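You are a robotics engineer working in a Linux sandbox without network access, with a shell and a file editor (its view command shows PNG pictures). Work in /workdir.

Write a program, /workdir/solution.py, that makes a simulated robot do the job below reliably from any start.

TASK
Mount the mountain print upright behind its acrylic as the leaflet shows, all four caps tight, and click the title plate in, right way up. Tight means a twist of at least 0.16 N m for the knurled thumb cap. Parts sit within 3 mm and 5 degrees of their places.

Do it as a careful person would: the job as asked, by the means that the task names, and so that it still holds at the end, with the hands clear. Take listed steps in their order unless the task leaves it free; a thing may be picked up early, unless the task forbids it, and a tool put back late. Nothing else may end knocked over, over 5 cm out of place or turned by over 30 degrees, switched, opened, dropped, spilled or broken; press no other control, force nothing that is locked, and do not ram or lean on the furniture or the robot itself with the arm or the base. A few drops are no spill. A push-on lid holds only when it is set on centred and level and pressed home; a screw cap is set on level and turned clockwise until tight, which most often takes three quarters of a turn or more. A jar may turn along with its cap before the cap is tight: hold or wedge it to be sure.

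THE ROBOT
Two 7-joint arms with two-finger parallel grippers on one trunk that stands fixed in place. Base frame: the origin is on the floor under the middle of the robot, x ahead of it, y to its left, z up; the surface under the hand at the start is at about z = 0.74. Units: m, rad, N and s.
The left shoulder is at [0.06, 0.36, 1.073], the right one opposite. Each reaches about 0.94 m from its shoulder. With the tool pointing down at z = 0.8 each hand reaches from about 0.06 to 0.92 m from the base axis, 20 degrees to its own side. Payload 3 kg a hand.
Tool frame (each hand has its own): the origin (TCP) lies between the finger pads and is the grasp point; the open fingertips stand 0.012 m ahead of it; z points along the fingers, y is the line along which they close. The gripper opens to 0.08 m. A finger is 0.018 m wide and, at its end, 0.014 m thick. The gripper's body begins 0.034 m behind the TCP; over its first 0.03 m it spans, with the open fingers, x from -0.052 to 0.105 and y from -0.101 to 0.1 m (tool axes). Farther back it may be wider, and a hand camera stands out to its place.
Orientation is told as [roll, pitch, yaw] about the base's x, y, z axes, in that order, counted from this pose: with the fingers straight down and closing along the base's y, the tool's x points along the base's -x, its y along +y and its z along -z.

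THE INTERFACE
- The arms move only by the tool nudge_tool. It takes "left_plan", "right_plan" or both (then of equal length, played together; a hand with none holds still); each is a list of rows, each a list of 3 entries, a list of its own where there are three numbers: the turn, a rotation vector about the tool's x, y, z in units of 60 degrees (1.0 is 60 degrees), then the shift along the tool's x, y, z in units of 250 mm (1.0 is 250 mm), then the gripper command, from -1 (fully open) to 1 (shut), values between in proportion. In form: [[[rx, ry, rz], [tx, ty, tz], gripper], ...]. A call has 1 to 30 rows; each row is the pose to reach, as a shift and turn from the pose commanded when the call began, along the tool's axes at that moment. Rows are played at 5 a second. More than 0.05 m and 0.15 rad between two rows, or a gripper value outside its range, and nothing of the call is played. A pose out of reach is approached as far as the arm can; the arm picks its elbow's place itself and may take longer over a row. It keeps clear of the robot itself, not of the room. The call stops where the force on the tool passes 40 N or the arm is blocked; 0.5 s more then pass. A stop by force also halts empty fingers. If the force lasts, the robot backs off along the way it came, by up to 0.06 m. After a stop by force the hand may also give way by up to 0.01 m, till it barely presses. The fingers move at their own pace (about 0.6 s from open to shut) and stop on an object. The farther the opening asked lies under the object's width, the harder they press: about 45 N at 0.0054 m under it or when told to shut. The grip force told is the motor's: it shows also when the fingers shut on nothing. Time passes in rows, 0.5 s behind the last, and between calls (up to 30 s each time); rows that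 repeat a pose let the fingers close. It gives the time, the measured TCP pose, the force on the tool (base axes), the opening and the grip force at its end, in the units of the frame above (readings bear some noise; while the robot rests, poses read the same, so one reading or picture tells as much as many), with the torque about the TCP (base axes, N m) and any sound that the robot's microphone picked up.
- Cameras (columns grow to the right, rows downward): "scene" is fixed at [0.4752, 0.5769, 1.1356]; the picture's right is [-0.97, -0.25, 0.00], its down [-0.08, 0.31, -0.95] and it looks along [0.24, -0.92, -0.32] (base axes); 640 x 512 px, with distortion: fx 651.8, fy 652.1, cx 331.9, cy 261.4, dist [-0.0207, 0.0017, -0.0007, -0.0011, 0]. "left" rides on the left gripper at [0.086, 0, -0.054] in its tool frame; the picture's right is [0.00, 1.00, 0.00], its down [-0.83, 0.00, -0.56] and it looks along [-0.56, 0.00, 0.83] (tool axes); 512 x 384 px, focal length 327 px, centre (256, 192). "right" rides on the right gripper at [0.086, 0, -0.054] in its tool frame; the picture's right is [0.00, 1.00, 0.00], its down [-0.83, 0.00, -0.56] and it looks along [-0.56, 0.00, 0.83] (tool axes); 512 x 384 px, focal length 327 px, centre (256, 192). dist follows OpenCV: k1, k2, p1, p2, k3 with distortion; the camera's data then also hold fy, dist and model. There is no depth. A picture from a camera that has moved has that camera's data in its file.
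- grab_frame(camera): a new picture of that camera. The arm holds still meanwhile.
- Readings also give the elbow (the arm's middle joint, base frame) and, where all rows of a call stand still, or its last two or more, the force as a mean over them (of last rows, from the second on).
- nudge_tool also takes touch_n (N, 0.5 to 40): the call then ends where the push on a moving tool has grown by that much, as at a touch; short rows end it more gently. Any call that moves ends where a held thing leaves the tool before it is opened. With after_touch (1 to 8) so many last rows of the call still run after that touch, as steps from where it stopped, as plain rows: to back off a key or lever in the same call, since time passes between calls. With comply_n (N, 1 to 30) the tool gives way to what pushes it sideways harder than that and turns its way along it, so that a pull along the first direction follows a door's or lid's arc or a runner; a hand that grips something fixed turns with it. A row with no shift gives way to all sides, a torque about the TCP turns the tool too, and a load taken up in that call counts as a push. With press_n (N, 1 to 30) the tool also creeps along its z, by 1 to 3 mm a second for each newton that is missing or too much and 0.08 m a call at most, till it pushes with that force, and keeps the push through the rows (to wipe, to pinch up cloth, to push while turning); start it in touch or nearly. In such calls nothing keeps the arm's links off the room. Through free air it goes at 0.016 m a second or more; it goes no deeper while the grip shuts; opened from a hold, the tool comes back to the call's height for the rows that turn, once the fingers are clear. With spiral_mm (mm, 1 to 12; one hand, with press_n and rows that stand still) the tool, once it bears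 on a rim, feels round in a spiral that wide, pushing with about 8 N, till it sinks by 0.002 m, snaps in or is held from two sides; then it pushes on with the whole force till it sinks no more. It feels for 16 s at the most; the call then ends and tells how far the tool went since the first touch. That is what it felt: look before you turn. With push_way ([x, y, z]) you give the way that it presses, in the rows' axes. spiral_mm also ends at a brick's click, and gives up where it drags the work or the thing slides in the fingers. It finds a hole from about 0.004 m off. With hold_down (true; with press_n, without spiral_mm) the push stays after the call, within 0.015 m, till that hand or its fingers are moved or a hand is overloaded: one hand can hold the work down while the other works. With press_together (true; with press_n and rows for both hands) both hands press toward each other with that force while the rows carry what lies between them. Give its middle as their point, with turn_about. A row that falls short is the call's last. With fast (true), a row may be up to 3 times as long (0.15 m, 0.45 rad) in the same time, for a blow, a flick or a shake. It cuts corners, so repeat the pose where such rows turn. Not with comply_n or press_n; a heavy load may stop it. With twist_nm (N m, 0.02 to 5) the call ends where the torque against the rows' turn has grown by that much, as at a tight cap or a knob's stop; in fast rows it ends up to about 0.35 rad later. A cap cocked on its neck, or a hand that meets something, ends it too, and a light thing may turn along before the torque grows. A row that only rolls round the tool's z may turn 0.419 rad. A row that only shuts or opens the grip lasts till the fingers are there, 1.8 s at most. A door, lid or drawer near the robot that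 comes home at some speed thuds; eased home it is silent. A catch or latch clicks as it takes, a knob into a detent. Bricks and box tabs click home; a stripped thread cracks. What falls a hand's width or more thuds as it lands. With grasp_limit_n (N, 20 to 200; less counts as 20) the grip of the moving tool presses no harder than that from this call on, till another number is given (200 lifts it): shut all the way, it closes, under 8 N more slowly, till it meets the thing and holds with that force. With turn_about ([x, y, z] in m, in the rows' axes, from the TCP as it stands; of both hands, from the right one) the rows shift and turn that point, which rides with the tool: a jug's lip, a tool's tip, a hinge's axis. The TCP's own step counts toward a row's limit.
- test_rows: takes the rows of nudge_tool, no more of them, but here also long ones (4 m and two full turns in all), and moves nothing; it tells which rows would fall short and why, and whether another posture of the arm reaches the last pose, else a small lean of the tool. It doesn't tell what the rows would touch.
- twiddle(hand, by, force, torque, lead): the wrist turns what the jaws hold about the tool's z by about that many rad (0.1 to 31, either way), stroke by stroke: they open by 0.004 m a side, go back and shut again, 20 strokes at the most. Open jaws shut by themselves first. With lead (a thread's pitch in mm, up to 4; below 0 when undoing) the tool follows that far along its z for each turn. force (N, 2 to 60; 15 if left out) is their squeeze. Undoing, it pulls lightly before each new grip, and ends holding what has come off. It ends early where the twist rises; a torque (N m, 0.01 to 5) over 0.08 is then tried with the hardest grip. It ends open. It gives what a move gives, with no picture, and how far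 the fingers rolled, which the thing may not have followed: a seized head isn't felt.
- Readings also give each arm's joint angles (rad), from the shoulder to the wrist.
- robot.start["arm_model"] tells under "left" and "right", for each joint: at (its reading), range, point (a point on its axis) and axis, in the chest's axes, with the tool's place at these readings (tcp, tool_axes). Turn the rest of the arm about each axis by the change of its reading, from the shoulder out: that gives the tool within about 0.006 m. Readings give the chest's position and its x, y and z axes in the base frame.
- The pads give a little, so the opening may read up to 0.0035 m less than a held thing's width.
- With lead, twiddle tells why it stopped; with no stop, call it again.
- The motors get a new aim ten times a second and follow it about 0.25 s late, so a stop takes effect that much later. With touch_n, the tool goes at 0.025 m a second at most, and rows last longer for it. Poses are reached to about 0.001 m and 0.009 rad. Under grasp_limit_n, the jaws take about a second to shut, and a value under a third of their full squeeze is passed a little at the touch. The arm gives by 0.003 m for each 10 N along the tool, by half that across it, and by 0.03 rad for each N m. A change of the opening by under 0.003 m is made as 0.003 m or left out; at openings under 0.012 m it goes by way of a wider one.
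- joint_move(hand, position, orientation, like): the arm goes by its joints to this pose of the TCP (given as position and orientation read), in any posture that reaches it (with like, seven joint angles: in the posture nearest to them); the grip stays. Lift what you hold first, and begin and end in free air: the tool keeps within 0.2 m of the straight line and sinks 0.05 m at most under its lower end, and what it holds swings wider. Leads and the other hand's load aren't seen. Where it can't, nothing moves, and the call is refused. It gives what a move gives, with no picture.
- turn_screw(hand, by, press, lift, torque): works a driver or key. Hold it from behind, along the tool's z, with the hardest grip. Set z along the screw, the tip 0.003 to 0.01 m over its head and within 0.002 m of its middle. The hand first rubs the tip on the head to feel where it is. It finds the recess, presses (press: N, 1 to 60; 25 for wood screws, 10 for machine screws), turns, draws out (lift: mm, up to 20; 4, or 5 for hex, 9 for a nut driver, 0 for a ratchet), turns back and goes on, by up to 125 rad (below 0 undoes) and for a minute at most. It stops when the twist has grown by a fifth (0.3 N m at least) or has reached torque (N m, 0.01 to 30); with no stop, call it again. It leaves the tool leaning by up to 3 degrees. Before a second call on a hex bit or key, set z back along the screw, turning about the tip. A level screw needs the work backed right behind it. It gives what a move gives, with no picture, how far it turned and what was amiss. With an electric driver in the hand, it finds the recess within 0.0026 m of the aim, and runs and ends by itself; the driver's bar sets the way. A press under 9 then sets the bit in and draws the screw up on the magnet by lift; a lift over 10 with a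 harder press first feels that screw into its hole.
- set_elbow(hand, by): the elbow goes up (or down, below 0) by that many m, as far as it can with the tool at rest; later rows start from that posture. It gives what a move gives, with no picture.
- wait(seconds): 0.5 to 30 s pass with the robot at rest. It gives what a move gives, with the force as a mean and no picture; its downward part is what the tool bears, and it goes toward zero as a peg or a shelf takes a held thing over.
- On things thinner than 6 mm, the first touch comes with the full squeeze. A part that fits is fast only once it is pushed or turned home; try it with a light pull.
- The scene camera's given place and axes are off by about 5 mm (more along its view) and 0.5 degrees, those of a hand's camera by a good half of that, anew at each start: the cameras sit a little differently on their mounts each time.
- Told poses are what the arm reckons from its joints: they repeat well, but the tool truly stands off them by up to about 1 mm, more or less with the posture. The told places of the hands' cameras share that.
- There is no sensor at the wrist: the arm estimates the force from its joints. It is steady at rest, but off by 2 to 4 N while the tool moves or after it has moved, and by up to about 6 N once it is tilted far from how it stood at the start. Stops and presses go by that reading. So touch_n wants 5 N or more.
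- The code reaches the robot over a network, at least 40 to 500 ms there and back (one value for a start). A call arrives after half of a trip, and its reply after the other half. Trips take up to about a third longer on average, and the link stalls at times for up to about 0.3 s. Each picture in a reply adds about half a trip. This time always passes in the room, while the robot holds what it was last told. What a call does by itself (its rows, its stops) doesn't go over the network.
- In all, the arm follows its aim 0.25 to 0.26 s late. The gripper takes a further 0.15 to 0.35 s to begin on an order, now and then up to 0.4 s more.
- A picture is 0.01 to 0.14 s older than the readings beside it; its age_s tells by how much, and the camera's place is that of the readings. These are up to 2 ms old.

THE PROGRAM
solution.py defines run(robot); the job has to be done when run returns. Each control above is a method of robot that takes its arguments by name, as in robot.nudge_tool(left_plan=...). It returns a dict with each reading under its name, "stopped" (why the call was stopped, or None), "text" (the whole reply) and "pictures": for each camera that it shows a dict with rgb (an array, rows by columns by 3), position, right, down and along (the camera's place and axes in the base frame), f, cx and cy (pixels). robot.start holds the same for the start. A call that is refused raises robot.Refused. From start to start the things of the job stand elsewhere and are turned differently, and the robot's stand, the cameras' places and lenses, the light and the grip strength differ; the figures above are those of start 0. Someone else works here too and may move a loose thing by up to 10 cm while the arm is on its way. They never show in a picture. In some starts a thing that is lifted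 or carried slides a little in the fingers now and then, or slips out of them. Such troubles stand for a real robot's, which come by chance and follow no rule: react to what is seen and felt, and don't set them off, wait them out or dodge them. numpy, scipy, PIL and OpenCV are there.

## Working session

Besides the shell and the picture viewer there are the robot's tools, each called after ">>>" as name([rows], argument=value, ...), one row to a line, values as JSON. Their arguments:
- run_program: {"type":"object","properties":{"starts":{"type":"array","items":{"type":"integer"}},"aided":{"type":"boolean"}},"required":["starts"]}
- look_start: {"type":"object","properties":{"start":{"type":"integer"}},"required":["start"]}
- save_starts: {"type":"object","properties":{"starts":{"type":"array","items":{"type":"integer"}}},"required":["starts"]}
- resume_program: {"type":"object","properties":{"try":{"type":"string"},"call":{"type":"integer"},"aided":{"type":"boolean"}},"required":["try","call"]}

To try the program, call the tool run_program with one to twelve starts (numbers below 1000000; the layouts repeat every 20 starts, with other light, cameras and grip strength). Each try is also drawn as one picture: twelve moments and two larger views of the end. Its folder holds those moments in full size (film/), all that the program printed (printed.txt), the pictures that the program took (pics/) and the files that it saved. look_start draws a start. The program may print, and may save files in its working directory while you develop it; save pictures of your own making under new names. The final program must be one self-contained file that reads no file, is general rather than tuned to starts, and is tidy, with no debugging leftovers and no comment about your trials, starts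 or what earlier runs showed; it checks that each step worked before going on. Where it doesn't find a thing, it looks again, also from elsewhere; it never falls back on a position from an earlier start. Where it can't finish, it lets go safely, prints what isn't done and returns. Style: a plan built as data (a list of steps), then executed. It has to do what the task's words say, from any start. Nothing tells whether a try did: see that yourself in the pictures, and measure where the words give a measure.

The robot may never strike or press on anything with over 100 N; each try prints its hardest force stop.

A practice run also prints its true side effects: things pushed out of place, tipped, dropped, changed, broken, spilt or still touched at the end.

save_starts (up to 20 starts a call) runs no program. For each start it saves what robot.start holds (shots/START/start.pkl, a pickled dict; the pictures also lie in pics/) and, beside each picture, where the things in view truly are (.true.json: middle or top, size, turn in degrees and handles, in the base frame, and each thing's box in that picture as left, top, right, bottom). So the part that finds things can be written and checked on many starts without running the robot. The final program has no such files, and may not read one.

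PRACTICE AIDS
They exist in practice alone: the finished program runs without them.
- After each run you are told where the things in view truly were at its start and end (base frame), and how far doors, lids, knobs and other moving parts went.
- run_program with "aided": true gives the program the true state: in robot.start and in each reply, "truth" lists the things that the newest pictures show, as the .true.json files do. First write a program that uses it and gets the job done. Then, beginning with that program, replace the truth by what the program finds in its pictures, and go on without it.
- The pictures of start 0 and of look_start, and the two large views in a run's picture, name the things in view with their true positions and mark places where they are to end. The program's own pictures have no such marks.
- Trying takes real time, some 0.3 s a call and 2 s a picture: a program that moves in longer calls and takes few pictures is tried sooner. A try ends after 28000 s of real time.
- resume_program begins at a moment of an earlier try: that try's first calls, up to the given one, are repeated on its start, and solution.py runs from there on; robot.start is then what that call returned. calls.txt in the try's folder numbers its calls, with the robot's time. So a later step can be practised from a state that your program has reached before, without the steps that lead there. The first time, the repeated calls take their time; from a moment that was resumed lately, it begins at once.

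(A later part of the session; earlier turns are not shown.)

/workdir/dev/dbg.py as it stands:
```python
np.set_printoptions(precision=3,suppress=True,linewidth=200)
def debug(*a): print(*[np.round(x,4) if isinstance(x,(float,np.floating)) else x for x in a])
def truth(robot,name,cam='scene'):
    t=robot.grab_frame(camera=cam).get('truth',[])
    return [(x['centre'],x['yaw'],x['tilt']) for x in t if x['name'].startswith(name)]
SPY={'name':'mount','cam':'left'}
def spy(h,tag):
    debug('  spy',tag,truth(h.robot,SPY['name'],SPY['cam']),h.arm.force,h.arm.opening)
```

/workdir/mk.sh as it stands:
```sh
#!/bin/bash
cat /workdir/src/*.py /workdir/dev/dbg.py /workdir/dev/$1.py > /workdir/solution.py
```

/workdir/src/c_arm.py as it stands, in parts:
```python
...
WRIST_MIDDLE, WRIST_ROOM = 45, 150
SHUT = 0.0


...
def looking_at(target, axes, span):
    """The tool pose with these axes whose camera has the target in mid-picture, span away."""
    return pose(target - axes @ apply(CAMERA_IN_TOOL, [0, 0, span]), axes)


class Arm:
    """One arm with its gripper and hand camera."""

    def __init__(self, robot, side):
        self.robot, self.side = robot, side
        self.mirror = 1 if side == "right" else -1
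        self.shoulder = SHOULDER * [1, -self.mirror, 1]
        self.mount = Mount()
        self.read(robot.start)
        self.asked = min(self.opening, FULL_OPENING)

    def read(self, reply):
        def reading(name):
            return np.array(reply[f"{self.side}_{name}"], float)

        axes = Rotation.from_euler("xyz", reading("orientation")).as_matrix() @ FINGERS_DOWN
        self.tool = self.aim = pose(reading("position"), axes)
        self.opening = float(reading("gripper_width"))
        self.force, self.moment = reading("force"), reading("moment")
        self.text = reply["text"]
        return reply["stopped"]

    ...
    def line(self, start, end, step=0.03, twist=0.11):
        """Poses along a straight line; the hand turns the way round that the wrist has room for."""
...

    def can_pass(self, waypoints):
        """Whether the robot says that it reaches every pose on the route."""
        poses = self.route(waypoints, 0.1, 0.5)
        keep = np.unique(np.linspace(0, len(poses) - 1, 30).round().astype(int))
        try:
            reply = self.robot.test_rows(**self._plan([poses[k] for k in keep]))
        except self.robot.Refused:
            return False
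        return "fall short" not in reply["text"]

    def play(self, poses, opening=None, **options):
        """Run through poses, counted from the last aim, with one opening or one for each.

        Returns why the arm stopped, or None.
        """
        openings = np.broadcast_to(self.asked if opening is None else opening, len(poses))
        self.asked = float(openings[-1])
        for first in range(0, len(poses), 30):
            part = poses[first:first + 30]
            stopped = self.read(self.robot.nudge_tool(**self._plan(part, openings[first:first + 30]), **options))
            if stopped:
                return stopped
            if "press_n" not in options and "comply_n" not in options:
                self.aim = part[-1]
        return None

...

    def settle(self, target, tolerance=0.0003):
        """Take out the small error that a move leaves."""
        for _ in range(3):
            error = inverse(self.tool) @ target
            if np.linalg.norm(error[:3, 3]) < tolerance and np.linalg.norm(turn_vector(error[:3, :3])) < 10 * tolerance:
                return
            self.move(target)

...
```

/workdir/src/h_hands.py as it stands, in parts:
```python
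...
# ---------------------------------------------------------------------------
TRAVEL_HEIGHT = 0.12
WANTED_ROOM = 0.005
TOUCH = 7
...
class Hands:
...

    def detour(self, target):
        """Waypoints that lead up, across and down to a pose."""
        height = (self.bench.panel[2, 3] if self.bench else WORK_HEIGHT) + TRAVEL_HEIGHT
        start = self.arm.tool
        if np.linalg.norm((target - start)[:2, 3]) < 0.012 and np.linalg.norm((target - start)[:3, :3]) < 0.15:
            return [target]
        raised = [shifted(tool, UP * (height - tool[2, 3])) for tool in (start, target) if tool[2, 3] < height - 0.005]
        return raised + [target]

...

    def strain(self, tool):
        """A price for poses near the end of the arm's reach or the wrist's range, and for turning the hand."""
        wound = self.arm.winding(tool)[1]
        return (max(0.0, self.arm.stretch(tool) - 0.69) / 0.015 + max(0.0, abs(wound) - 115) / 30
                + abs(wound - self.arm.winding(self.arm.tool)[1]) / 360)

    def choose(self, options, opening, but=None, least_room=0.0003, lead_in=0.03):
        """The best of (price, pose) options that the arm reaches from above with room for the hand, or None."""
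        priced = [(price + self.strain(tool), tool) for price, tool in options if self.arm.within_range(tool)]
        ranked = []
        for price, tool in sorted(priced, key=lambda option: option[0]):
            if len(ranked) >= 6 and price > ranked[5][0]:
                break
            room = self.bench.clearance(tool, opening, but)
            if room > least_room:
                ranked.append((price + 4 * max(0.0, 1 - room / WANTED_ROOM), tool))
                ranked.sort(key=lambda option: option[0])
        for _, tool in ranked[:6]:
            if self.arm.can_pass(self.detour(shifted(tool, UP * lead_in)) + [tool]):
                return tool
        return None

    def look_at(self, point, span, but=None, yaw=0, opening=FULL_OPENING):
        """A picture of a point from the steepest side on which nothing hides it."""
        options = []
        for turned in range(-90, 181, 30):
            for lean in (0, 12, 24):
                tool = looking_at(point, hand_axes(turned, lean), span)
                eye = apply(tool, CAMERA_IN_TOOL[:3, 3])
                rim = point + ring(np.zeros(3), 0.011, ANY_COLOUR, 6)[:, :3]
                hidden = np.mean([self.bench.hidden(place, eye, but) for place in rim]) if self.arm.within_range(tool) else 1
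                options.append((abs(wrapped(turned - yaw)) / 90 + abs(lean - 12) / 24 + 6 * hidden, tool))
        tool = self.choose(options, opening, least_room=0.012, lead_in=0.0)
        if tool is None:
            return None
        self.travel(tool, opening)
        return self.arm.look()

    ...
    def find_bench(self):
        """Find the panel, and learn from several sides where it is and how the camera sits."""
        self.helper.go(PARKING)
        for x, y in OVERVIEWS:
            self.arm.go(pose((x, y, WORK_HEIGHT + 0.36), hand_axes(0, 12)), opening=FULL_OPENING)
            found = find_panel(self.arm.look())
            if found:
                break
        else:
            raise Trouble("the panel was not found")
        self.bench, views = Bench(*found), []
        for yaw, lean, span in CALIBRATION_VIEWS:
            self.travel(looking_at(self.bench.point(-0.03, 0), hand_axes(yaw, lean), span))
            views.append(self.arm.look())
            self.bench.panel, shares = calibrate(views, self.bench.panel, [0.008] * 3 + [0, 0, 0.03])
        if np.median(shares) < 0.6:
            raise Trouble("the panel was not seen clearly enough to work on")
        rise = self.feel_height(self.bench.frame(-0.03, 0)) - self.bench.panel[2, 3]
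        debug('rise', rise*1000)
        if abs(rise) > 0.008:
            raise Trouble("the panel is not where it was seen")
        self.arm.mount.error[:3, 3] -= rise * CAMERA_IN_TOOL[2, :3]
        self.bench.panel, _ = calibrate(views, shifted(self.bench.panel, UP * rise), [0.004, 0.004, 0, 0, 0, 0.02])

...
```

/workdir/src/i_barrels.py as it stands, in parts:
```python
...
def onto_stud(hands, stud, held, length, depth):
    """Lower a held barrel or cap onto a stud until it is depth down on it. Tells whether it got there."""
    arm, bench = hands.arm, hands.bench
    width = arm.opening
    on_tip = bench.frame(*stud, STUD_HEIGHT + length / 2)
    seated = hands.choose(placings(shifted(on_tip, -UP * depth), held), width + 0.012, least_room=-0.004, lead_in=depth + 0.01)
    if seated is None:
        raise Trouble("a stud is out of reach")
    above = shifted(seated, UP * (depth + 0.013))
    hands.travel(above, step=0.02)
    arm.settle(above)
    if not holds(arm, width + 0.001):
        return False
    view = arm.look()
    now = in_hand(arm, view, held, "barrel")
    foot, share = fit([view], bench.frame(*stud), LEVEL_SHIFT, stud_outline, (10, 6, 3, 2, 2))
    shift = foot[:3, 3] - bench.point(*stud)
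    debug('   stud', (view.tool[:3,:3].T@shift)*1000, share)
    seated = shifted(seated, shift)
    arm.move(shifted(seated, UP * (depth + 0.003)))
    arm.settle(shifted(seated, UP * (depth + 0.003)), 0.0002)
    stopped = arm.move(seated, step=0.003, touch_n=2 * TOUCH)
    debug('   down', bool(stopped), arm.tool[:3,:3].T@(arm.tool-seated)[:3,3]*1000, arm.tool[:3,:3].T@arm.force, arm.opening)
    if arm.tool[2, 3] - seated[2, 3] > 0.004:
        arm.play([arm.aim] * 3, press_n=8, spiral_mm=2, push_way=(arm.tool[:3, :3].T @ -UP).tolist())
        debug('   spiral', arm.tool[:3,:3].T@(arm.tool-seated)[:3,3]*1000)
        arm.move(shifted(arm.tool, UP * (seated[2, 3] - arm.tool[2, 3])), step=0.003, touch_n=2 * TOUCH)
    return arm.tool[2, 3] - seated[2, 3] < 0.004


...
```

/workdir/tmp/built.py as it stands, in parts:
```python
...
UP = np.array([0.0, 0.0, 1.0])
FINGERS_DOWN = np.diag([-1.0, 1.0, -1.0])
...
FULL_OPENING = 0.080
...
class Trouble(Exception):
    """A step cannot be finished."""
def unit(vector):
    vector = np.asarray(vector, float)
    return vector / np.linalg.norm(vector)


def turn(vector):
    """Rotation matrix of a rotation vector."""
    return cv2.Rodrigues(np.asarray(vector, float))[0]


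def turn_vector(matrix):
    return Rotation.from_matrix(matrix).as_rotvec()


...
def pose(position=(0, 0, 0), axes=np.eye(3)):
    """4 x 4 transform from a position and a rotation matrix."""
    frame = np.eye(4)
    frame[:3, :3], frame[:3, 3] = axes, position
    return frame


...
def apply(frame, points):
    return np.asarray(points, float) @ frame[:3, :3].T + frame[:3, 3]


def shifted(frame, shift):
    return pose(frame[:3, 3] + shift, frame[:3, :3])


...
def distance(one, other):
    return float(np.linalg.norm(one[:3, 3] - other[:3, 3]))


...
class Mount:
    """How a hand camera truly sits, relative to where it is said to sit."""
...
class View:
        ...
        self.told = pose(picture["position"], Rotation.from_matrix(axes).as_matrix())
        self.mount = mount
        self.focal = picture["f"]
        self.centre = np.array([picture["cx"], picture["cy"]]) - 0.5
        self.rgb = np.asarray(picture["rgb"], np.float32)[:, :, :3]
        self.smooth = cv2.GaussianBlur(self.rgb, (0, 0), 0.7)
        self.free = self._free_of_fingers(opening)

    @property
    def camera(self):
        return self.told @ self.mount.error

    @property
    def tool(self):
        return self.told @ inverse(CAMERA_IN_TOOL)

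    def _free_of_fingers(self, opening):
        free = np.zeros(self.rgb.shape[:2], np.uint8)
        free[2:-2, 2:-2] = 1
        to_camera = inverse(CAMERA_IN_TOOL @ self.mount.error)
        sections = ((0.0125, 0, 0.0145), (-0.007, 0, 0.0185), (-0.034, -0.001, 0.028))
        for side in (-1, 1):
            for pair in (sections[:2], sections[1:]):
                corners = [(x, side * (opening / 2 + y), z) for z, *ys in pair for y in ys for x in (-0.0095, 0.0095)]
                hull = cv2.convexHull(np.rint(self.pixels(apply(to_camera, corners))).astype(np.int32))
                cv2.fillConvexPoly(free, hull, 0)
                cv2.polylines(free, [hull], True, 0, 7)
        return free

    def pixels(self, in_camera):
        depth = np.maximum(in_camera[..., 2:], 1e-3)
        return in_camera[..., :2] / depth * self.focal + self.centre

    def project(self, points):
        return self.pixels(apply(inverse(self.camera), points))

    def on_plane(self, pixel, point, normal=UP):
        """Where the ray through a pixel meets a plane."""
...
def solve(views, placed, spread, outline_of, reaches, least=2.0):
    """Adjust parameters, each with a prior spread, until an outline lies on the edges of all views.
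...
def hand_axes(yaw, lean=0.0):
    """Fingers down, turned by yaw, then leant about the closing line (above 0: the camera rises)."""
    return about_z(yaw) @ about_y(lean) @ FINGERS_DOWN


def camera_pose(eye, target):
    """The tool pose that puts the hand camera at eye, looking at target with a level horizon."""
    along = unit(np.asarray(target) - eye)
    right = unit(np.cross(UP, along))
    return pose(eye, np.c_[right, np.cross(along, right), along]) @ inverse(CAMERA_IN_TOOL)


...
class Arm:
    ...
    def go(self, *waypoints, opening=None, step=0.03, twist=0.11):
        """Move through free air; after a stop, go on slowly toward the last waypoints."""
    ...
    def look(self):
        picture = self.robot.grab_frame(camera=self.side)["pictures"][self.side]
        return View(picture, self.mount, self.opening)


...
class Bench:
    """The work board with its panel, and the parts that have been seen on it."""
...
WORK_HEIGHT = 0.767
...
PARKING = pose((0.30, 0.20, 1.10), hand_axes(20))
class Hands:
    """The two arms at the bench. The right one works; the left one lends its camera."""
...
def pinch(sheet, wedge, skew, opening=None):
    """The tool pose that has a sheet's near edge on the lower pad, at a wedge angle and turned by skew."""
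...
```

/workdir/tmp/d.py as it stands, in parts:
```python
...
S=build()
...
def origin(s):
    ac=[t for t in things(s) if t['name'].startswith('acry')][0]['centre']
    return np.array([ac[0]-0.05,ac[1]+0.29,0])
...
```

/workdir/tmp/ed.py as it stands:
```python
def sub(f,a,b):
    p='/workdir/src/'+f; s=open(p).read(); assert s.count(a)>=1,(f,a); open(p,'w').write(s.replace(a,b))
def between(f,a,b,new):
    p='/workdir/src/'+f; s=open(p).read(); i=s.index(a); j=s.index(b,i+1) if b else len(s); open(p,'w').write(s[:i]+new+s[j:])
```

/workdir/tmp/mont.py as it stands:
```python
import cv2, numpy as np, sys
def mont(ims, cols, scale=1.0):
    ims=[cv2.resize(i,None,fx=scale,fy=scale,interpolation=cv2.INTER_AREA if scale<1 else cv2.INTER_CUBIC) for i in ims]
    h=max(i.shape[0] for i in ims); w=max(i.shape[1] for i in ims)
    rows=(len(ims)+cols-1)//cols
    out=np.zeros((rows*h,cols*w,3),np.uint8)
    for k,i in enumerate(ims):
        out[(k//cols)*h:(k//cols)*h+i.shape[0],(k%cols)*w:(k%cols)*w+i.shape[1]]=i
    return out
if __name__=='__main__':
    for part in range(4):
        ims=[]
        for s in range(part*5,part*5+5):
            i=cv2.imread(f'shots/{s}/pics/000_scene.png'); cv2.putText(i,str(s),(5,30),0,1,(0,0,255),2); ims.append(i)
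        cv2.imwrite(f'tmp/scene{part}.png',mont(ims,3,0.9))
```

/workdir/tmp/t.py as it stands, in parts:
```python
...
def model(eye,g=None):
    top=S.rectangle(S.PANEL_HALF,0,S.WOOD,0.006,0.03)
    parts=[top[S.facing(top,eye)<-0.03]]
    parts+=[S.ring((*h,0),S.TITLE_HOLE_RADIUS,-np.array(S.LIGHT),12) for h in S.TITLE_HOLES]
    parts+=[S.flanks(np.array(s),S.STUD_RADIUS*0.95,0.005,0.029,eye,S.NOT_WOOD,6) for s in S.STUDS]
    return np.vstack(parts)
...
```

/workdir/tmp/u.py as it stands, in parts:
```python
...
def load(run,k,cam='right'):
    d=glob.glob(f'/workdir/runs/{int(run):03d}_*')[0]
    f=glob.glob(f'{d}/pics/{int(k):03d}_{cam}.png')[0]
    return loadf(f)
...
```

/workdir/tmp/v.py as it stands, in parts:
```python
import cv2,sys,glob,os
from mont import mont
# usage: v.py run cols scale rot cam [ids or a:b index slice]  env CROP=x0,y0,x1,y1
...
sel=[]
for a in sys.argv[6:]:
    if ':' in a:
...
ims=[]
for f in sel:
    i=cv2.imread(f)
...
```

View /workdir/tmp/a.png

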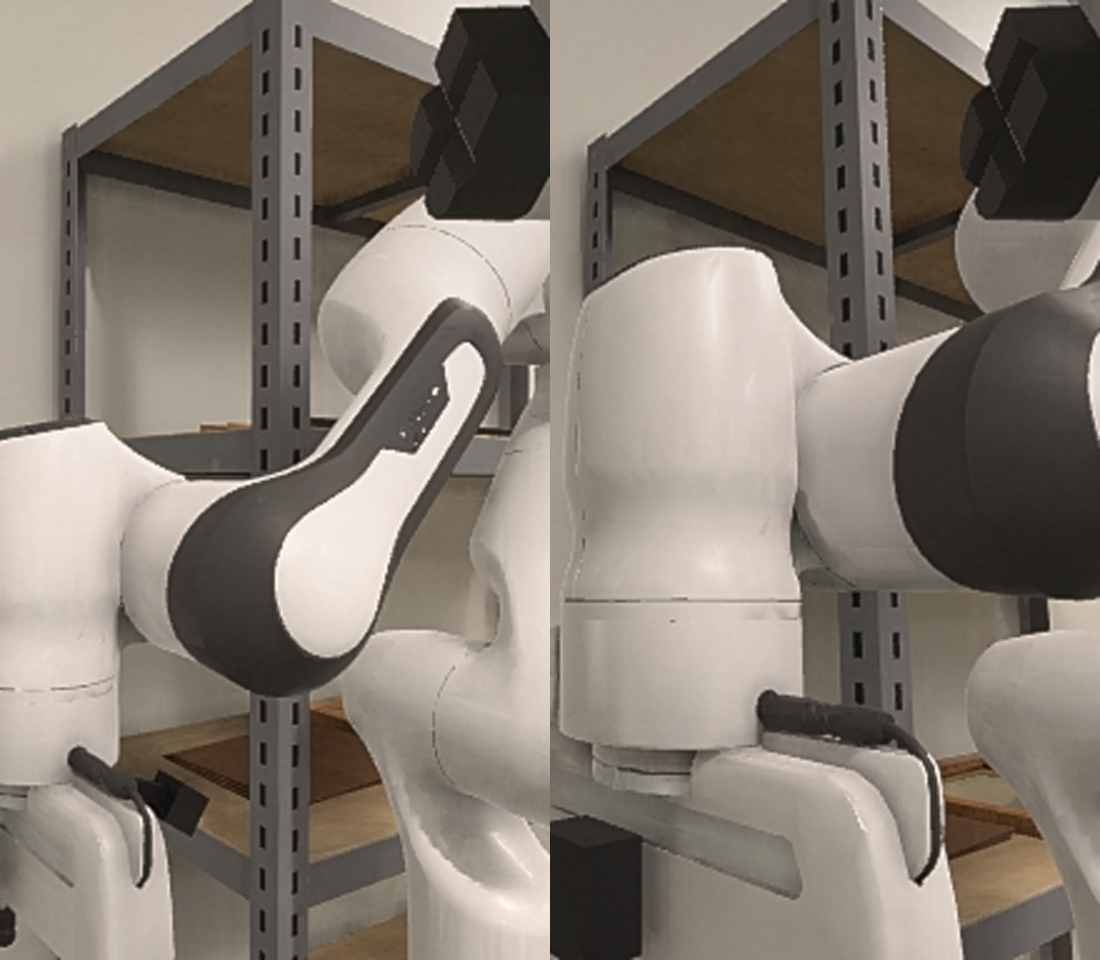

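```bash
cd /workdir
cat > dev/s4.py <<'EOF'
def run(robot):
    h=Hands(robot); arm=h.arm; L=h.helper
    L.go(PARKING)
    arm.go(pose((0.55,-0.36,1.1),hand_axes(0)))
    for eye,t in (((0.62,0.1,1.25),(0.2,-0.7,1.25)),((0.68,-0.1,1.15),(0.2,-0.7,1.25))):
        try: L.go(camera_pose(np.array(eye),t),step=0.02)
        except Trouble as e: print(e)
        L.look()
    L.go(PARKING)
    for eye,t in (((0.68,-0.1,1.15),(0.2,0.7,1.15)),):
        try: arm.go(camera_pose(np.array(eye),t),step=0.02)
        except Trouble as e: print(e)
        arm.look()
EOF
./mk.sh s4; cd tmp; python3 -c "
from d import *
print([(s,origin(s)[:2].round(3).tolist()) for s in range(20)])"
```

```text
[(0, [0.755, -0.327]), (1, [0.705, -0.327]), (2, [0.705, -0.327]), (3, [0.655, -0.327]), (4, [0.705, -0.327]), (5, [0.655, -0.377]), (6, [0.655, -0.377]), (7, [0.655, -0.327]), (8, [0.655, -0.427]), (9, [0.655, -0.377]), (10, [0.655, -0.377]), (11, [0.655, -0.377]), (12, [0.755, -0.327]), (13, [0.655, -0.327]), (14, [0.655, -0.327]), (15, [0.655, -0.377]), (16, [0.705, -0.327]), (17, [0.705, -0.327]), (18, [0.705, -0.327]), (19, [0.755, -0.327])]
```

>>> run_program(starts=[0,5,33], aided=true)

```text
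start 0: the program ran to its end; ended at 27 s after 9 calls; force stops 0; side effects: none; picture: runs/019_start0/film.png
truly, at the start (base frame, m): spacer barrel middle [0.741, -0.169, 0.759], turned -26.0 degrees; spacer barrel middle [0.663, -0.078, 0.759], turned 93.0 degrees; spacer barrel middle [0.709, 0.099, 0.759], turned -94.0 degrees; spacer barrel middle [0.77, 0.069, 0.759], turned 142.0 degrees; mountain print middle [0.805, -0.037, 0.775], turned -90.0 degrees; acrylic cover middle [0.805, -0.617, 0.775], turned -90.0 degrees; knurled thumb cap middle [0.645, -0.527, 0.755], turned -90.0 degrees; knurled thumb cap middle [0.629, -0.576, 0.755], turned 91.0 degrees; knurled thumb cap middle [0.645, -0.647, 0.755], turned -90.0 degrees; knurled thumb cap middle [0.645, -0.707, 0.755], turned -90.0 degrees; title plate middle [0.604, -0.377, 0.752], turned 1.0 degrees
truly, at the end (base frame, m): spacer barrel middle [0.741, -0.169, 0.759], turned -26.0 degrees; spacer barrel middle [0.663, -0.078, 0.759], turned 93.0 degrees; spacer barrel middle [0.709, 0.099, 0.759], turned -94.0 degrees; spacer barrel middle [0.77, 0.069, 0.759], turned 142.0 degrees; mountain print middle [0.805, -0.037, 0.775], turned -90.0 degrees; acrylic cover middle [0.805, -0.617, 0.775], turned -90.0 degrees; knurled thumb cap middle [0.645, -0.527, 0.755], turned -90.0 degrees; knurled thumb cap middle [0.629, -0.576, 0.755], turned 91.0 degrees; knurled thumb cap middle [0.645, -0.647, 0.755], turned -90.0 degrees; knurled thumb cap middle [0.645, -0.707, 0.755], turned -90.0 degrees; title plate middle [0.604, -0.377, 0.752], turned 1.0 degrees

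start 5: the program ran to its end; ended at 28 s after 9 calls; force stops 0; side effects: none; picture: runs/019_start5/film.png
truly, at the start (base frame, m): spacer barrel middle [0.561, -0.217, 0.759], turned -163.0 degrees; spacer barrel middle [0.517, -0.046, 0.759], turned -180.0 degrees; spacer barrel middle [0.653, 0.067, 0.75], turned -143.0 degrees; spacer barrel middle [0.467, -0.029, 0.748], turned -97.0 degrees; mountain print middle [0.705, -0.087, 0.775], turned -90.0 degrees; acrylic cover middle [0.705, -0.667, 0.775], turned -90.0 degrees; knurled thumb cap middle [0.545, -0.577, 0.755], turned -90.0 degrees; knurled thumb cap middle [0.545, -0.637, 0.755], turned -90.0 degrees; knurled thumb cap middle [0.554, -0.683, 0.755], turned -42.0 degrees; knurled thumb cap middle [0.545, -0.757, 0.755], turned -90.0 degrees; title plate middle [0.52, -0.377, 0.759], turned -90.0 degrees; standoff job board middle [0.655, -0.377, 0.757], turned -90.0 degrees; studded oak panel middle [0.675, -0.377, 0.775], turned -90.0 degrees
truly, at the end (base frame, m): spacer barrel middle [0.561, -0.217, 0.759], turned -163.0 degrees; spacer barrel middle [0.517, -0.046, 0.759], turned -180.0 degrees; spacer barrel middle [0.653, 0.067, 0.75], turned -143.0 degrees; spacer barrel middle [0.467, -0.029, 0.748], turned -97.0 degrees; mountain print middle [0.705, -0.087, 0.775], turned -90.0 degrees; acrylic cover middle [0.705, -0.667, 0.775], turned -90.0 degrees; knurled thumb cap middle [0.545, -0.577, 0.755], turned -90.0 degrees; knurled thumb cap middle [0.545, -0.637, 0.755], turned -90.0 degrees; knurled thumb cap middle [0.554, -0.683, 0.755], turned -42.0 degrees; knurled thumb cap middle [0.545, -0.757, 0.755], turned -90.0 degrees; title plate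 middle [0.52, -0.377, 0.759], turned -90.0 degrees

start 33: the program ran to its end; ended at 27 s after 9 calls; force stops 0; side effects: none; picture: runs/019_start33/film.png
truly, at the start (base frame, m): spacer barrel middle [0.491, -0.178, 0.759], turned -109.0 degrees; spacer barrel middle [0.608, -0.143, 0.759], turned 175.0 degrees; spacer barrel middle [0.598, -0.186, 0.759], turned 54.0 degrees; spacer barrel middle [0.707, -0.18, 0.759], turned -5.0 degrees; mountain print middle [0.705, -0.037, 0.775], turned -90.0 degrees; acrylic cover middle [0.705, -0.617, 0.775], turned -90.0 degrees; knurled thumb cap middle [0.539, -0.511, 0.755], turned 11.0 degrees; knurled thumb cap middle [0.545, -0.587, 0.755], turned -90.0 degrees; knurled thumb cap middle [0.526, -0.656, 0.755], turned -41.0 degrees; knurled thumb cap middle [0.545, -0.707, 0.755], turned -90.0 degrees; title plate middle [0.512, -0.425, 0.757], turned -151.0 degrees; studded oak panel middle [0.675, -0.327, 0.775], turned -90.0 degrees; standoff job board middle [0.655, -0.327, 0.757], turned -90.0 degrees
truly, at the end (base frame, m): spacer barrel middle [0.491, -0.178, 0.759], turned -109.0 degrees; spacer barrel middle [0.608, -0.143, 0.759], turned 175.0 degrees; spacer barrel middle [0.598, -0.186, 0.759], turned 54.0 degrees; spacer barrel middle [0.707, -0.18, 0.759], turned -5.0 degrees; mountain print middle [0.705, -0.037, 0.775], turned -90.0 degrees; acrylic cover middle [0.705, -0.617, 0.775], turned -90.0 degrees; knurled thumb cap middle [0.539, -0.511, 0.755], turned 11.0 degrees; knurled thumb cap middle [0.545, -0.587, 0.755], turned -90.0 degrees; knurled thumb cap middle [0.526, -0.656, 0.755], turned -41.0 degrees; knurled thumb cap middle [0.545, -0.707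, 0.755], turned -90.0 degrees; title plate middle [0.512, -0.425, 0.757], turned -151.0 degrees
```

```bash
cd /workdir/tmp; python3 - <<'EOF'
import cv2,glob
from mont import mont
ims=[]
for s in (0,5,33):
    fs=sorted(glob.glob(f'/workdir/runs/019_start{s}/pics/*.png'))[3:]
    ims+=[cv2.rotate(cv2.imread(f),cv2.ROTATE_180) for f in fs]
cv2.imwrite('a.png',mont(ims,3,1))
EOF
```

```text
(no output)
```

View /workdir/tmp/a.png

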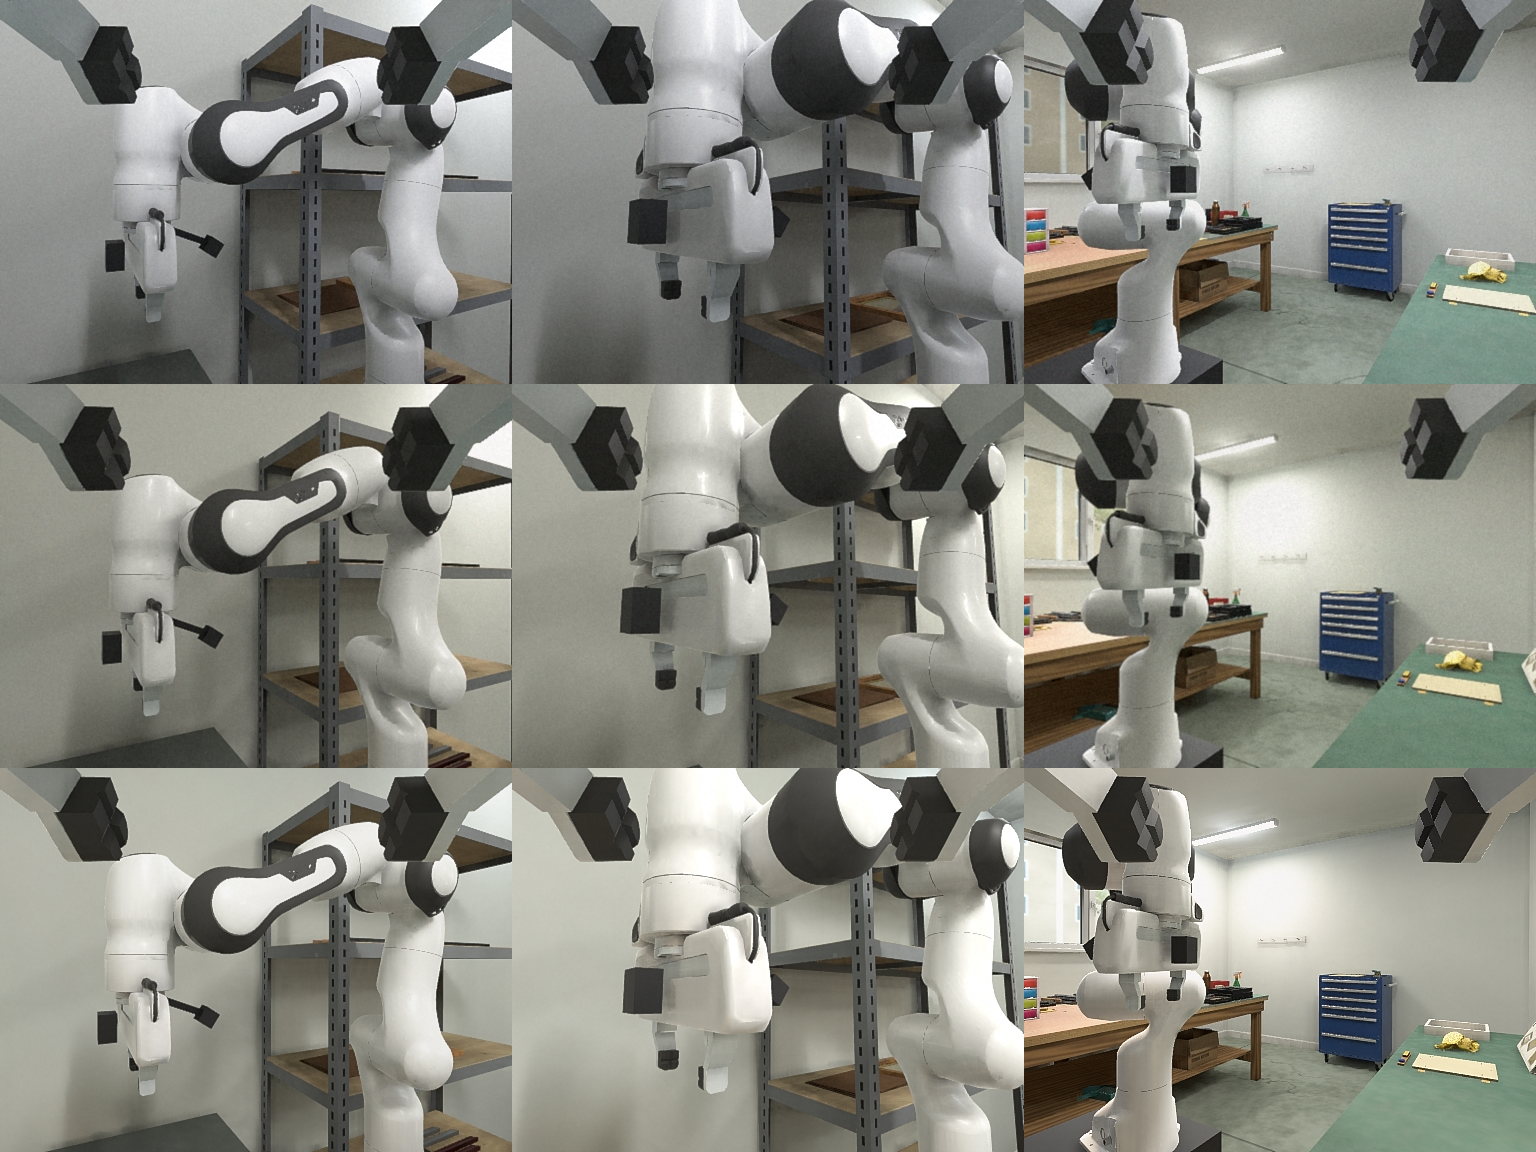

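```bash
cd /workdir; python3 - <<'EOF'
import sys; sys.path.insert(0,'tmp')
from ed import *
sub('c_arm.py','class Arm:\n','''class Linkage:
    """An arm's joints, for choosing among the postures that reach a pose."""

    def __init__(self, model, chest):
        self.rest, self.limits = np.array(model["at"]), np.array(model["range"])
        self.points = np.array(model["point"]) + chest
        self.axes = np.array([unit(axis) for axis in model["axis"]])
        self.tool = pose(np.array(model["tcp"]) + chest, np.array(model["tool_axes"]).T)

    def forward(self, joints):
        """The tool's pose, and a point on each joint's axis with its direction."""
        frame, points, axes = np.eye(4), [], []
        for point, axis, angle in zip(self.points, self.axes, joints - self.rest):
            points.append(apply(frame, point))
            axes.append(frame[:3, :3] @ axis)
            turned = turn(axis * angle)
            frame = frame @ pose(point - turned @ point, turned)
        return frame @ self.tool, np.array(points), np.array(axes)

    def slopes(self, joints):
        tool, points, axes = self.forward(joints)
        return tool, np.vstack([np.cross(axes, tool[:3, 3] - points).T, 0.3 * axes.T])

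    def toward(self, joints, target):
        """The nearby joint angles that reach a pose, or come closest to it."""
        for _ in range(4):
            tool, slopes = self.slopes(joints)
            error = np.r_[(target - tool)[:3, 3], 0.3 * turn_vector(target[:3, :3] @ tool[:3, :3].T)]
            joints = joints + slopes.T @ np.linalg.solve(slopes @ slopes.T + 2e-4 * np.eye(6), error)
        return joints

    def swings(self, joints, target):
        """Postures for the same pose, with the elbow swung to either side."""
        postures = [joints]
        for side in (-1, 1):
            here, way = joints, side * np.linalg.svd(self.slopes(joints)[1])[2][-1]
            for _ in range(20):
                idle = np.linalg.svd(self.slopes(here)[1])[2][-1]
                way = idle * np.sign(idle @ way)
                here = self.toward(here + 0.12 * way, target)
                postures.append(here)
        return postures

    def spare(self, joints):
        """The least angle that is left before a joint's limit."""
        return float(np.min(np.minimum(joints - self.limits[:, 0], self.limits[:, 1] - joints)))

    def elbow_room(self, joints, corner):
        """The gap between the arm and a rack that stands behind and to the right of a corner."""
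        _, points, axes = self.forward(joints)
        spine = np.vstack([np.linspace(points[1], points[2], 8), points[3] + np.outer((-0.06, 0, 0.06), axes[3])])
        return float(np.linalg.norm(np.maximum(spine[:, :2] - corner[:2], 0), axis=1).min()) - ARM_RADIUS


class Arm:
''')
sub('c_arm.py','SHUT = 0.0\n','ARM_RADIUS = 0.075\nSHUT = 0.0\n')
sub('c_arm.py','''        self.mount = Mount()
''','''        self.mount = Mount()
        self.linkage = Linkage(robot.start["arm_model"][side], np.array(robot.start["chest position"]))
''')
sub('c_arm.py','''        self.text = reply["text"]
''','''        self.joints = reading("joint angles")
        self.text = reply["text"]
''')
sub('c_arm.py','''    def settle(self''','''    def posture(self, target, corner):
        """Joint angles for a pose, with the elbow high but well clear of the rack at a corner."""
        linkage, joints = self.linkage, self.joints
        for tool in self.line(self.tool, target):
            joints = linkage.toward(joints, tool)

        def price(angles):
            return (30 * max(0.0, ELBOW_ROOM - linkage.elbow_room(angles, corner)) + 3 * max(0.0, 0.3 - linkage.spare(angles))
                    + 0.1 * angles[2] ** 2 - 3 * linkage.forward(angles)[1][3, 2])

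        return min(linkage.swings(joints, target), key=price)

    def swing_to(self, target, corner):
        """Go to a pose in free air by the joints, into a posture that keeps the elbow clear."""
        orientation = Rotation.from_matrix(target[:3, :3] @ FINGERS_DOWN).as_euler("xyz")
        try:
            reply = self.robot.joint_move(hand=self.side, position=target[:3, 3].tolist(), orientation=orientation.tolist(),
                                          like=self.posture(target, corner).tolist())
        except self.robot.Refused as refusal:
            debug('REFUSED', refusal)
            self.go(target)
            return
        stopped = self.read(reply)
        if stopped:
            raise Trouble(f"the {self.side} arm was stopped: {stopped}")

    def settle(self''')
sub('c_arm.py','ARM_RADIUS = 0.075\n','ARM_RADIUS, ELBOW_ROOM = 0.075, 0.08\n')
EOF
cat > tmp/k1.py <<'EOF'
from d import *
import pickle,time
st=pickle.load(open('/workdir/shots/2/start.pkl','rb'))
print([k for k in st if 'chest' in k])
class R: start=st
A=S.Arm(R,'right'); L=A.linkage
print(S.distance(L.forward(A.joints)[0],A.tool))
c=np.array([.09,-.545])
for tag,q in (('blk',[-0.99,0.66,0.65,1.9]),('blk',[-1.06,0.58,0.7,1.94]),('blk',[-0.97,0.78,0.53,1.61]),('blk',[-1.143,.379,.7,2.384]),('ok',[-0.9,0.76,0.33,1.58]),('ok',[-0.89,0.49,0.2,1.97]),('ok',[-.94,.85,.52,1.55]),('ok',[-0.79,.5,.26,1.96])):
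    print(tag,round(L.elbow_room(np.r_[q,0,0,0],c),4))
for s in range(20):
    st=pickle.load(open(f'/workdir/shots/{s}/start.pkl','rb')); print(s,np.round(st['right_position'],2),np.round(st['left_position'],2),round(L.elbow_room(np.array(st['right_joint angles']),origin(s)[:2]+[-.615,-.218]),3))
for o in ((.755,-.327),(.655,-.327),(.655,-.427)):
    b=S.Bench(S.pose((o[0]+.02,o[1],.767)),30); c=np.array(o)+[-.615,-.218]
    T={'survey':S.looking_at(b.point(-.15,-.33,S.MAT),S.hand_axes(0,8),.29),'cap':S.pose(b.point(-.13,-.38,.12),S.hand_axes(0)),'cap90':S.pose(b.point(-.13,-.38,.12),S.hand_axes(-90)),
       'acr':S.shifted(S.pinch(b.frame(.03,-.29,.01),68,25),[-.025,0,.1]),'mid':S.pose(b.point(-.03,0,.12),S.hand_axes(0)),'wide':S.looking_at(b.point(-.25,-.38,S.MAT),S.hand_axes(0,8),.29)}
    for k,t in T.items():
        t0=time.time(); q=A.posture(t,c); f=L.forward(q)
        print(o,k,q.round(2),'room %.3f err %.4f'%(L.elbow_room(q,c),S.distance(f[0],t)),f[1][3].round(2),'%.2fs'%(time.time()-t0))
EOF
cd tmp; python3 k1.py
```

```text
['chest position', 'chest axes']
0.00047691467994016173
blk 0.0014
blk -0.0108
blk 0.0054
blk -0.0108
ok 0.0167
ok 0.007
ok 0.0098
ok 0.0338
0 [ 0.46 -0.52  1.07] [ 0.55 -0.03  1.02] 0.064
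1 [ 0.42 -0.42  1.08] [ 0.52 -0.01  1.1 ] 0.066
2 [ 0.42 -0.39  0.99] [ 0.48 -0.04  1.04] 0.068
3 [ 0.39 -0.42  1.06] [ 0.48 -0.02  1.09] 0.086
4 [ 0.38 -0.45  1.09] [0.41 0.04 1.07] 0.086
5 [ 0.37 -0.38  1.06] [ 0.41 -0.04  1.07] 0.111
6 [ 0.35 -0.42  1.07] [ 0.48 -0.05  1.03] 0.123
7 [ 0.4  -0.54  1.09] [ 0.48 -0.07  1.05] 0.099
8 [ 0.48 -0.49  1.03] [ 0.48 -0.05  0.99] 0.157
9 [ 0.43 -0.53  1.08] [ 0.54 -0.    1.08] 0.13
10 [ 0.31 -0.43  1.09] [ 0.41 -0.06  1.07] 0.07
11 [ 0.44 -0.51  1.03] [ 0.57 -0.01  1.03] 0.118
12 [ 0.43 -0.34  1.1 ] [ 0.62 -0.01  1.07] 0.048
13 [ 0.41 -0.46  1.02] [ 0.57 -0.11  1.05] 0.078
14 [ 0.39 -0.47  1.08] [0.41 0.04 1.08] 0.092
15 [ 0.39 -0.48  1.02] [ 0.49 -0.01  1.07] 0.139
16 [ 0.48 -0.44  1.03] [0.52 0.03 0.99] 0.056
17 [ 0.39 -0.41  1.05] [ 0.52 -0.03  1.05] 0.077
18 [ 0.44 -0.51  1.  ] [ 0.58 -0.    1.08] 0.066
19 [ 0.26 -0.73  1.14] [ 0.59 -0.02  1.02] 0.11
(0.755, -0.327) survey [ 0.26  0.5  -0.85  1.91  0.34  1.04 -0.74] room 0.087 err 0.0000 [ 0.27 -0.37  1.32] 0.05s
(0.755, -0.327) cap [-0.07  0.7  -0.56  1.66  0.44  0.91 -0.79] room 0.089 err 0.0000 [ 0.31 -0.42  1.27] 0.06s
(0.755, -0.327) cap90 [-0.11  0.68 -0.5   1.66  0.39  0.9   0.81] room 0.080 err 0.0000 [ 0.31 -0.43  1.27] 0.06s
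(0.755, -0.327) acr [-0.22  0.73 -0.31  1.57  0.97  0.98  0.42] room 0.083 err 0.0000 [ 0.32 -0.44  1.26] 0.06s
(0.755, -0.327) mid [ 0.06  0.63 -0.01  1.65  0.01  0.86  0.04] room 0.110 err 0.0000 [ 0.31 -0.35  1.28] 0.05s
(0.755, -0.327) wide [ 0.43  0.46 -1.16  2.13  0.4   0.97 -0.96] room 0.086 err 0.0000 [ 0.25 -0.36  1.34] 0.05s
(0.655, -0.327) survey [ 0.33  0.2  -0.95  2.25  0.11  0.89 -0.68] room 0.082 err 0.0000 [ 0.19 -0.39  1.37] 0.05s
(0.655, -0.327) cap [-0.45  0.4  -0.18  2.04  0.1   0.71 -0.69] room 0.086 err 0.0000 [ 0.23 -0.46  1.33] 0.05s
(0.655, -0.327) cap90 [-0.5   0.4  -0.12  2.04  0.07  0.71  0.9 ] room 0.082 err 0.0000 [ 0.23 -0.46  1.33] 0.06s
(0.655, -0.327) acr [-0.55  0.48  0.02  1.96  0.82  0.8   0.33] room 0.093 err 0.0000 [ 0.25 -0.47  1.32] 0.05s
(0.655, -0.327) mid [ 0.05  0.37  0.    2.09 -0.    0.69  0.06] room 0.111 err 0.0000 [ 0.25 -0.35  1.34] 0.05s
(0.655, -0.327) wide [ 0.75  0.24 -1.56  2.41  0.19  0.84 -0.95] room 0.088 err 0.0000 [ 0.17 -0.37  1.38] 0.05s
(0.655, -0.427) survey [-0.72  0.28 -0.02  2.02 -0.11  0.95 -0.67] room 0.091 err 0.0000 [ 0.18 -0.47  1.35] 0.05s
(0.655, -0.427) cap [-0.76  0.55  0.01  1.78 -0.01  0.81 -0.74] room 0.096 err 0.0000 [ 0.23 -0.52  1.3 ] 0.06s
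(0.655, -0.427) cap90 [-0.77  0.55  0.03  1.78 -0.02  0.81  0.84] room 0.095 err 0.0000 [ 0.23 -0.52  1.3 ] 0.06s
(0.655, -0.427) acr [-0.71  0.62  0.04  1.71  0.7   0.95  0.34] room 0.115 err 0.0000 [ 0.25 -0.52  1.28] 0.05s
(0.655, -0.427) mid [-0.11  0.37 -0.    2.07  0.    0.69 -0.11] room 0.210 err 0.0000 [ 0.25 -0.38  1.34] 0.05s
(0.655, -0.427) wide [-0.72  0.21 -0.22  2.14 -0.09  0.88 -0.87] room 0.082 err 0.0000 [ 0.16 -0.47  1.37] 0.05s
```

```bash
cd /workdir; python3 - <<'EOF'
import sys; sys.path.insert(0,'tmp')
from ed import *
between('c_arm.py','    def can_pass','    def play(','')
sub('c_arm.py','''    def swing_to(self''','''    def reaches(self, above, target, corner):
        """Whether the joints allow a pose, and the straight way from there to another."""
        joints = self.posture(above, corner)
        for tool in [above] + self.line(above, target):
            joints = self.linkage.toward(joints, tool)
            if self.linkage.spare(joints) < 0.08 or distance(self.linkage.forward(joints)[0], tool) > 0.001:
                return False
        return self.linkage.elbow_room(joints, corner) > ELBOW_ROOM / 2

    def swing_to(self''')
between('h_hands.py','    def detour(self','    def strain(','''    @property
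    def panel(self):
        return self.bench.panel if self.bench else pose(FARTHEST_PANEL)

    @property
    def rack(self):
        """The near corner of the shelf rack that stands beside the right elbow."""
        return apply(self.panel, RACK_CORNER)

    def raised(self, tool):
        return shifted(tool, UP * max(0.0, self.panel[2, 3] + TRAVEL_HEIGHT - tool[2, 3]))

    def travel(self, target, opening=None, step=0.03):
        """Go up, across and down to a pose."""
        arm = self.arm
        if np.linalg.norm((target - arm.tool)[:2, 3]) > 0.012 or np.linalg.norm((target - arm.tool)[:3, :3]) > 0.15:
            if distance(arm.tool, self.raised(arm.tool)) > 0.005:
                arm.go(self.raised(arm.tool), step=step)
            arm.swing_to(self.raised(target), self.rack)
        arm.go(target, opening=opening, step=step)

''')
sub('h_hands.py','least_room=0.0003, lead_in=0.03):','least_room=0.0003):')
sub('h_hands.py','self.arm.can_pass(self.detour(shifted(tool, UP * lead_in)) + [tool])','self.arm.reaches(self.raised(tool), tool, self.rack)')
sub('h_hands.py','least_room=0.012, lead_in=0.0)','least_room=0.012)')
sub('i_barrels.py',', lead_in=depth + 0.01)',')')
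sub('h_hands.py','self.arm.go(pose((x, y, WORK_HEIGHT + 0.36), hand_axes(0, 12)), opening=FULL_OPENING)','self.travel(pose((x, y, WORK_HEIGHT + 0.36), hand_axes(0, 12)), FULL_OPENING)')
sub('h_hands.py','TRAVEL_HEIGHT = 0.12\n','FARTHEST_PANEL = (0.78, -0.32, WORK_HEIGHT)\nRACK_CORNER = (-0.635, -0.218, 0.0)\nTRAVEL_HEIGHT = 0.12\n')
EOF
cat >> dev/dbg.py <<'EOF'
def watch(h):
    """log stops and the least elbow room"""
    h.least=[1,None]
    for arm in (h.arm,h.helper):
        def read(r,arm=arm,orig=arm.read):
            st=orig(r)
            if st and 'as much as was asked' not in st: debug('STOP',arm.side,st[:110],arm.tool[:3,3])
            if arm is h.arm and h.bench:
                room=arm.linkage.elbow_room(arm.joints,h.rack)
                if room<h.least[0]: h.least=[round(room,3),arm.tool[:3,3].round(3)]
            h.time=r.get('time')
            return st
        arm.read=read
EOF
python3 tmp/v.py 16 2 1.6 1 left 231 236 278 282; ls runs/016_start2/pics/*left.png | xargs -n1 basename | tr '\n' ' '
```

```text
231_left.png 233_left.png 236_left.png 242_left.png 244_left.png 246_left.png 248_left.png 278_left.png 280_left.png 282_left.png 288_left.png 291_left.png 293_left.png 295_left.png 
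```

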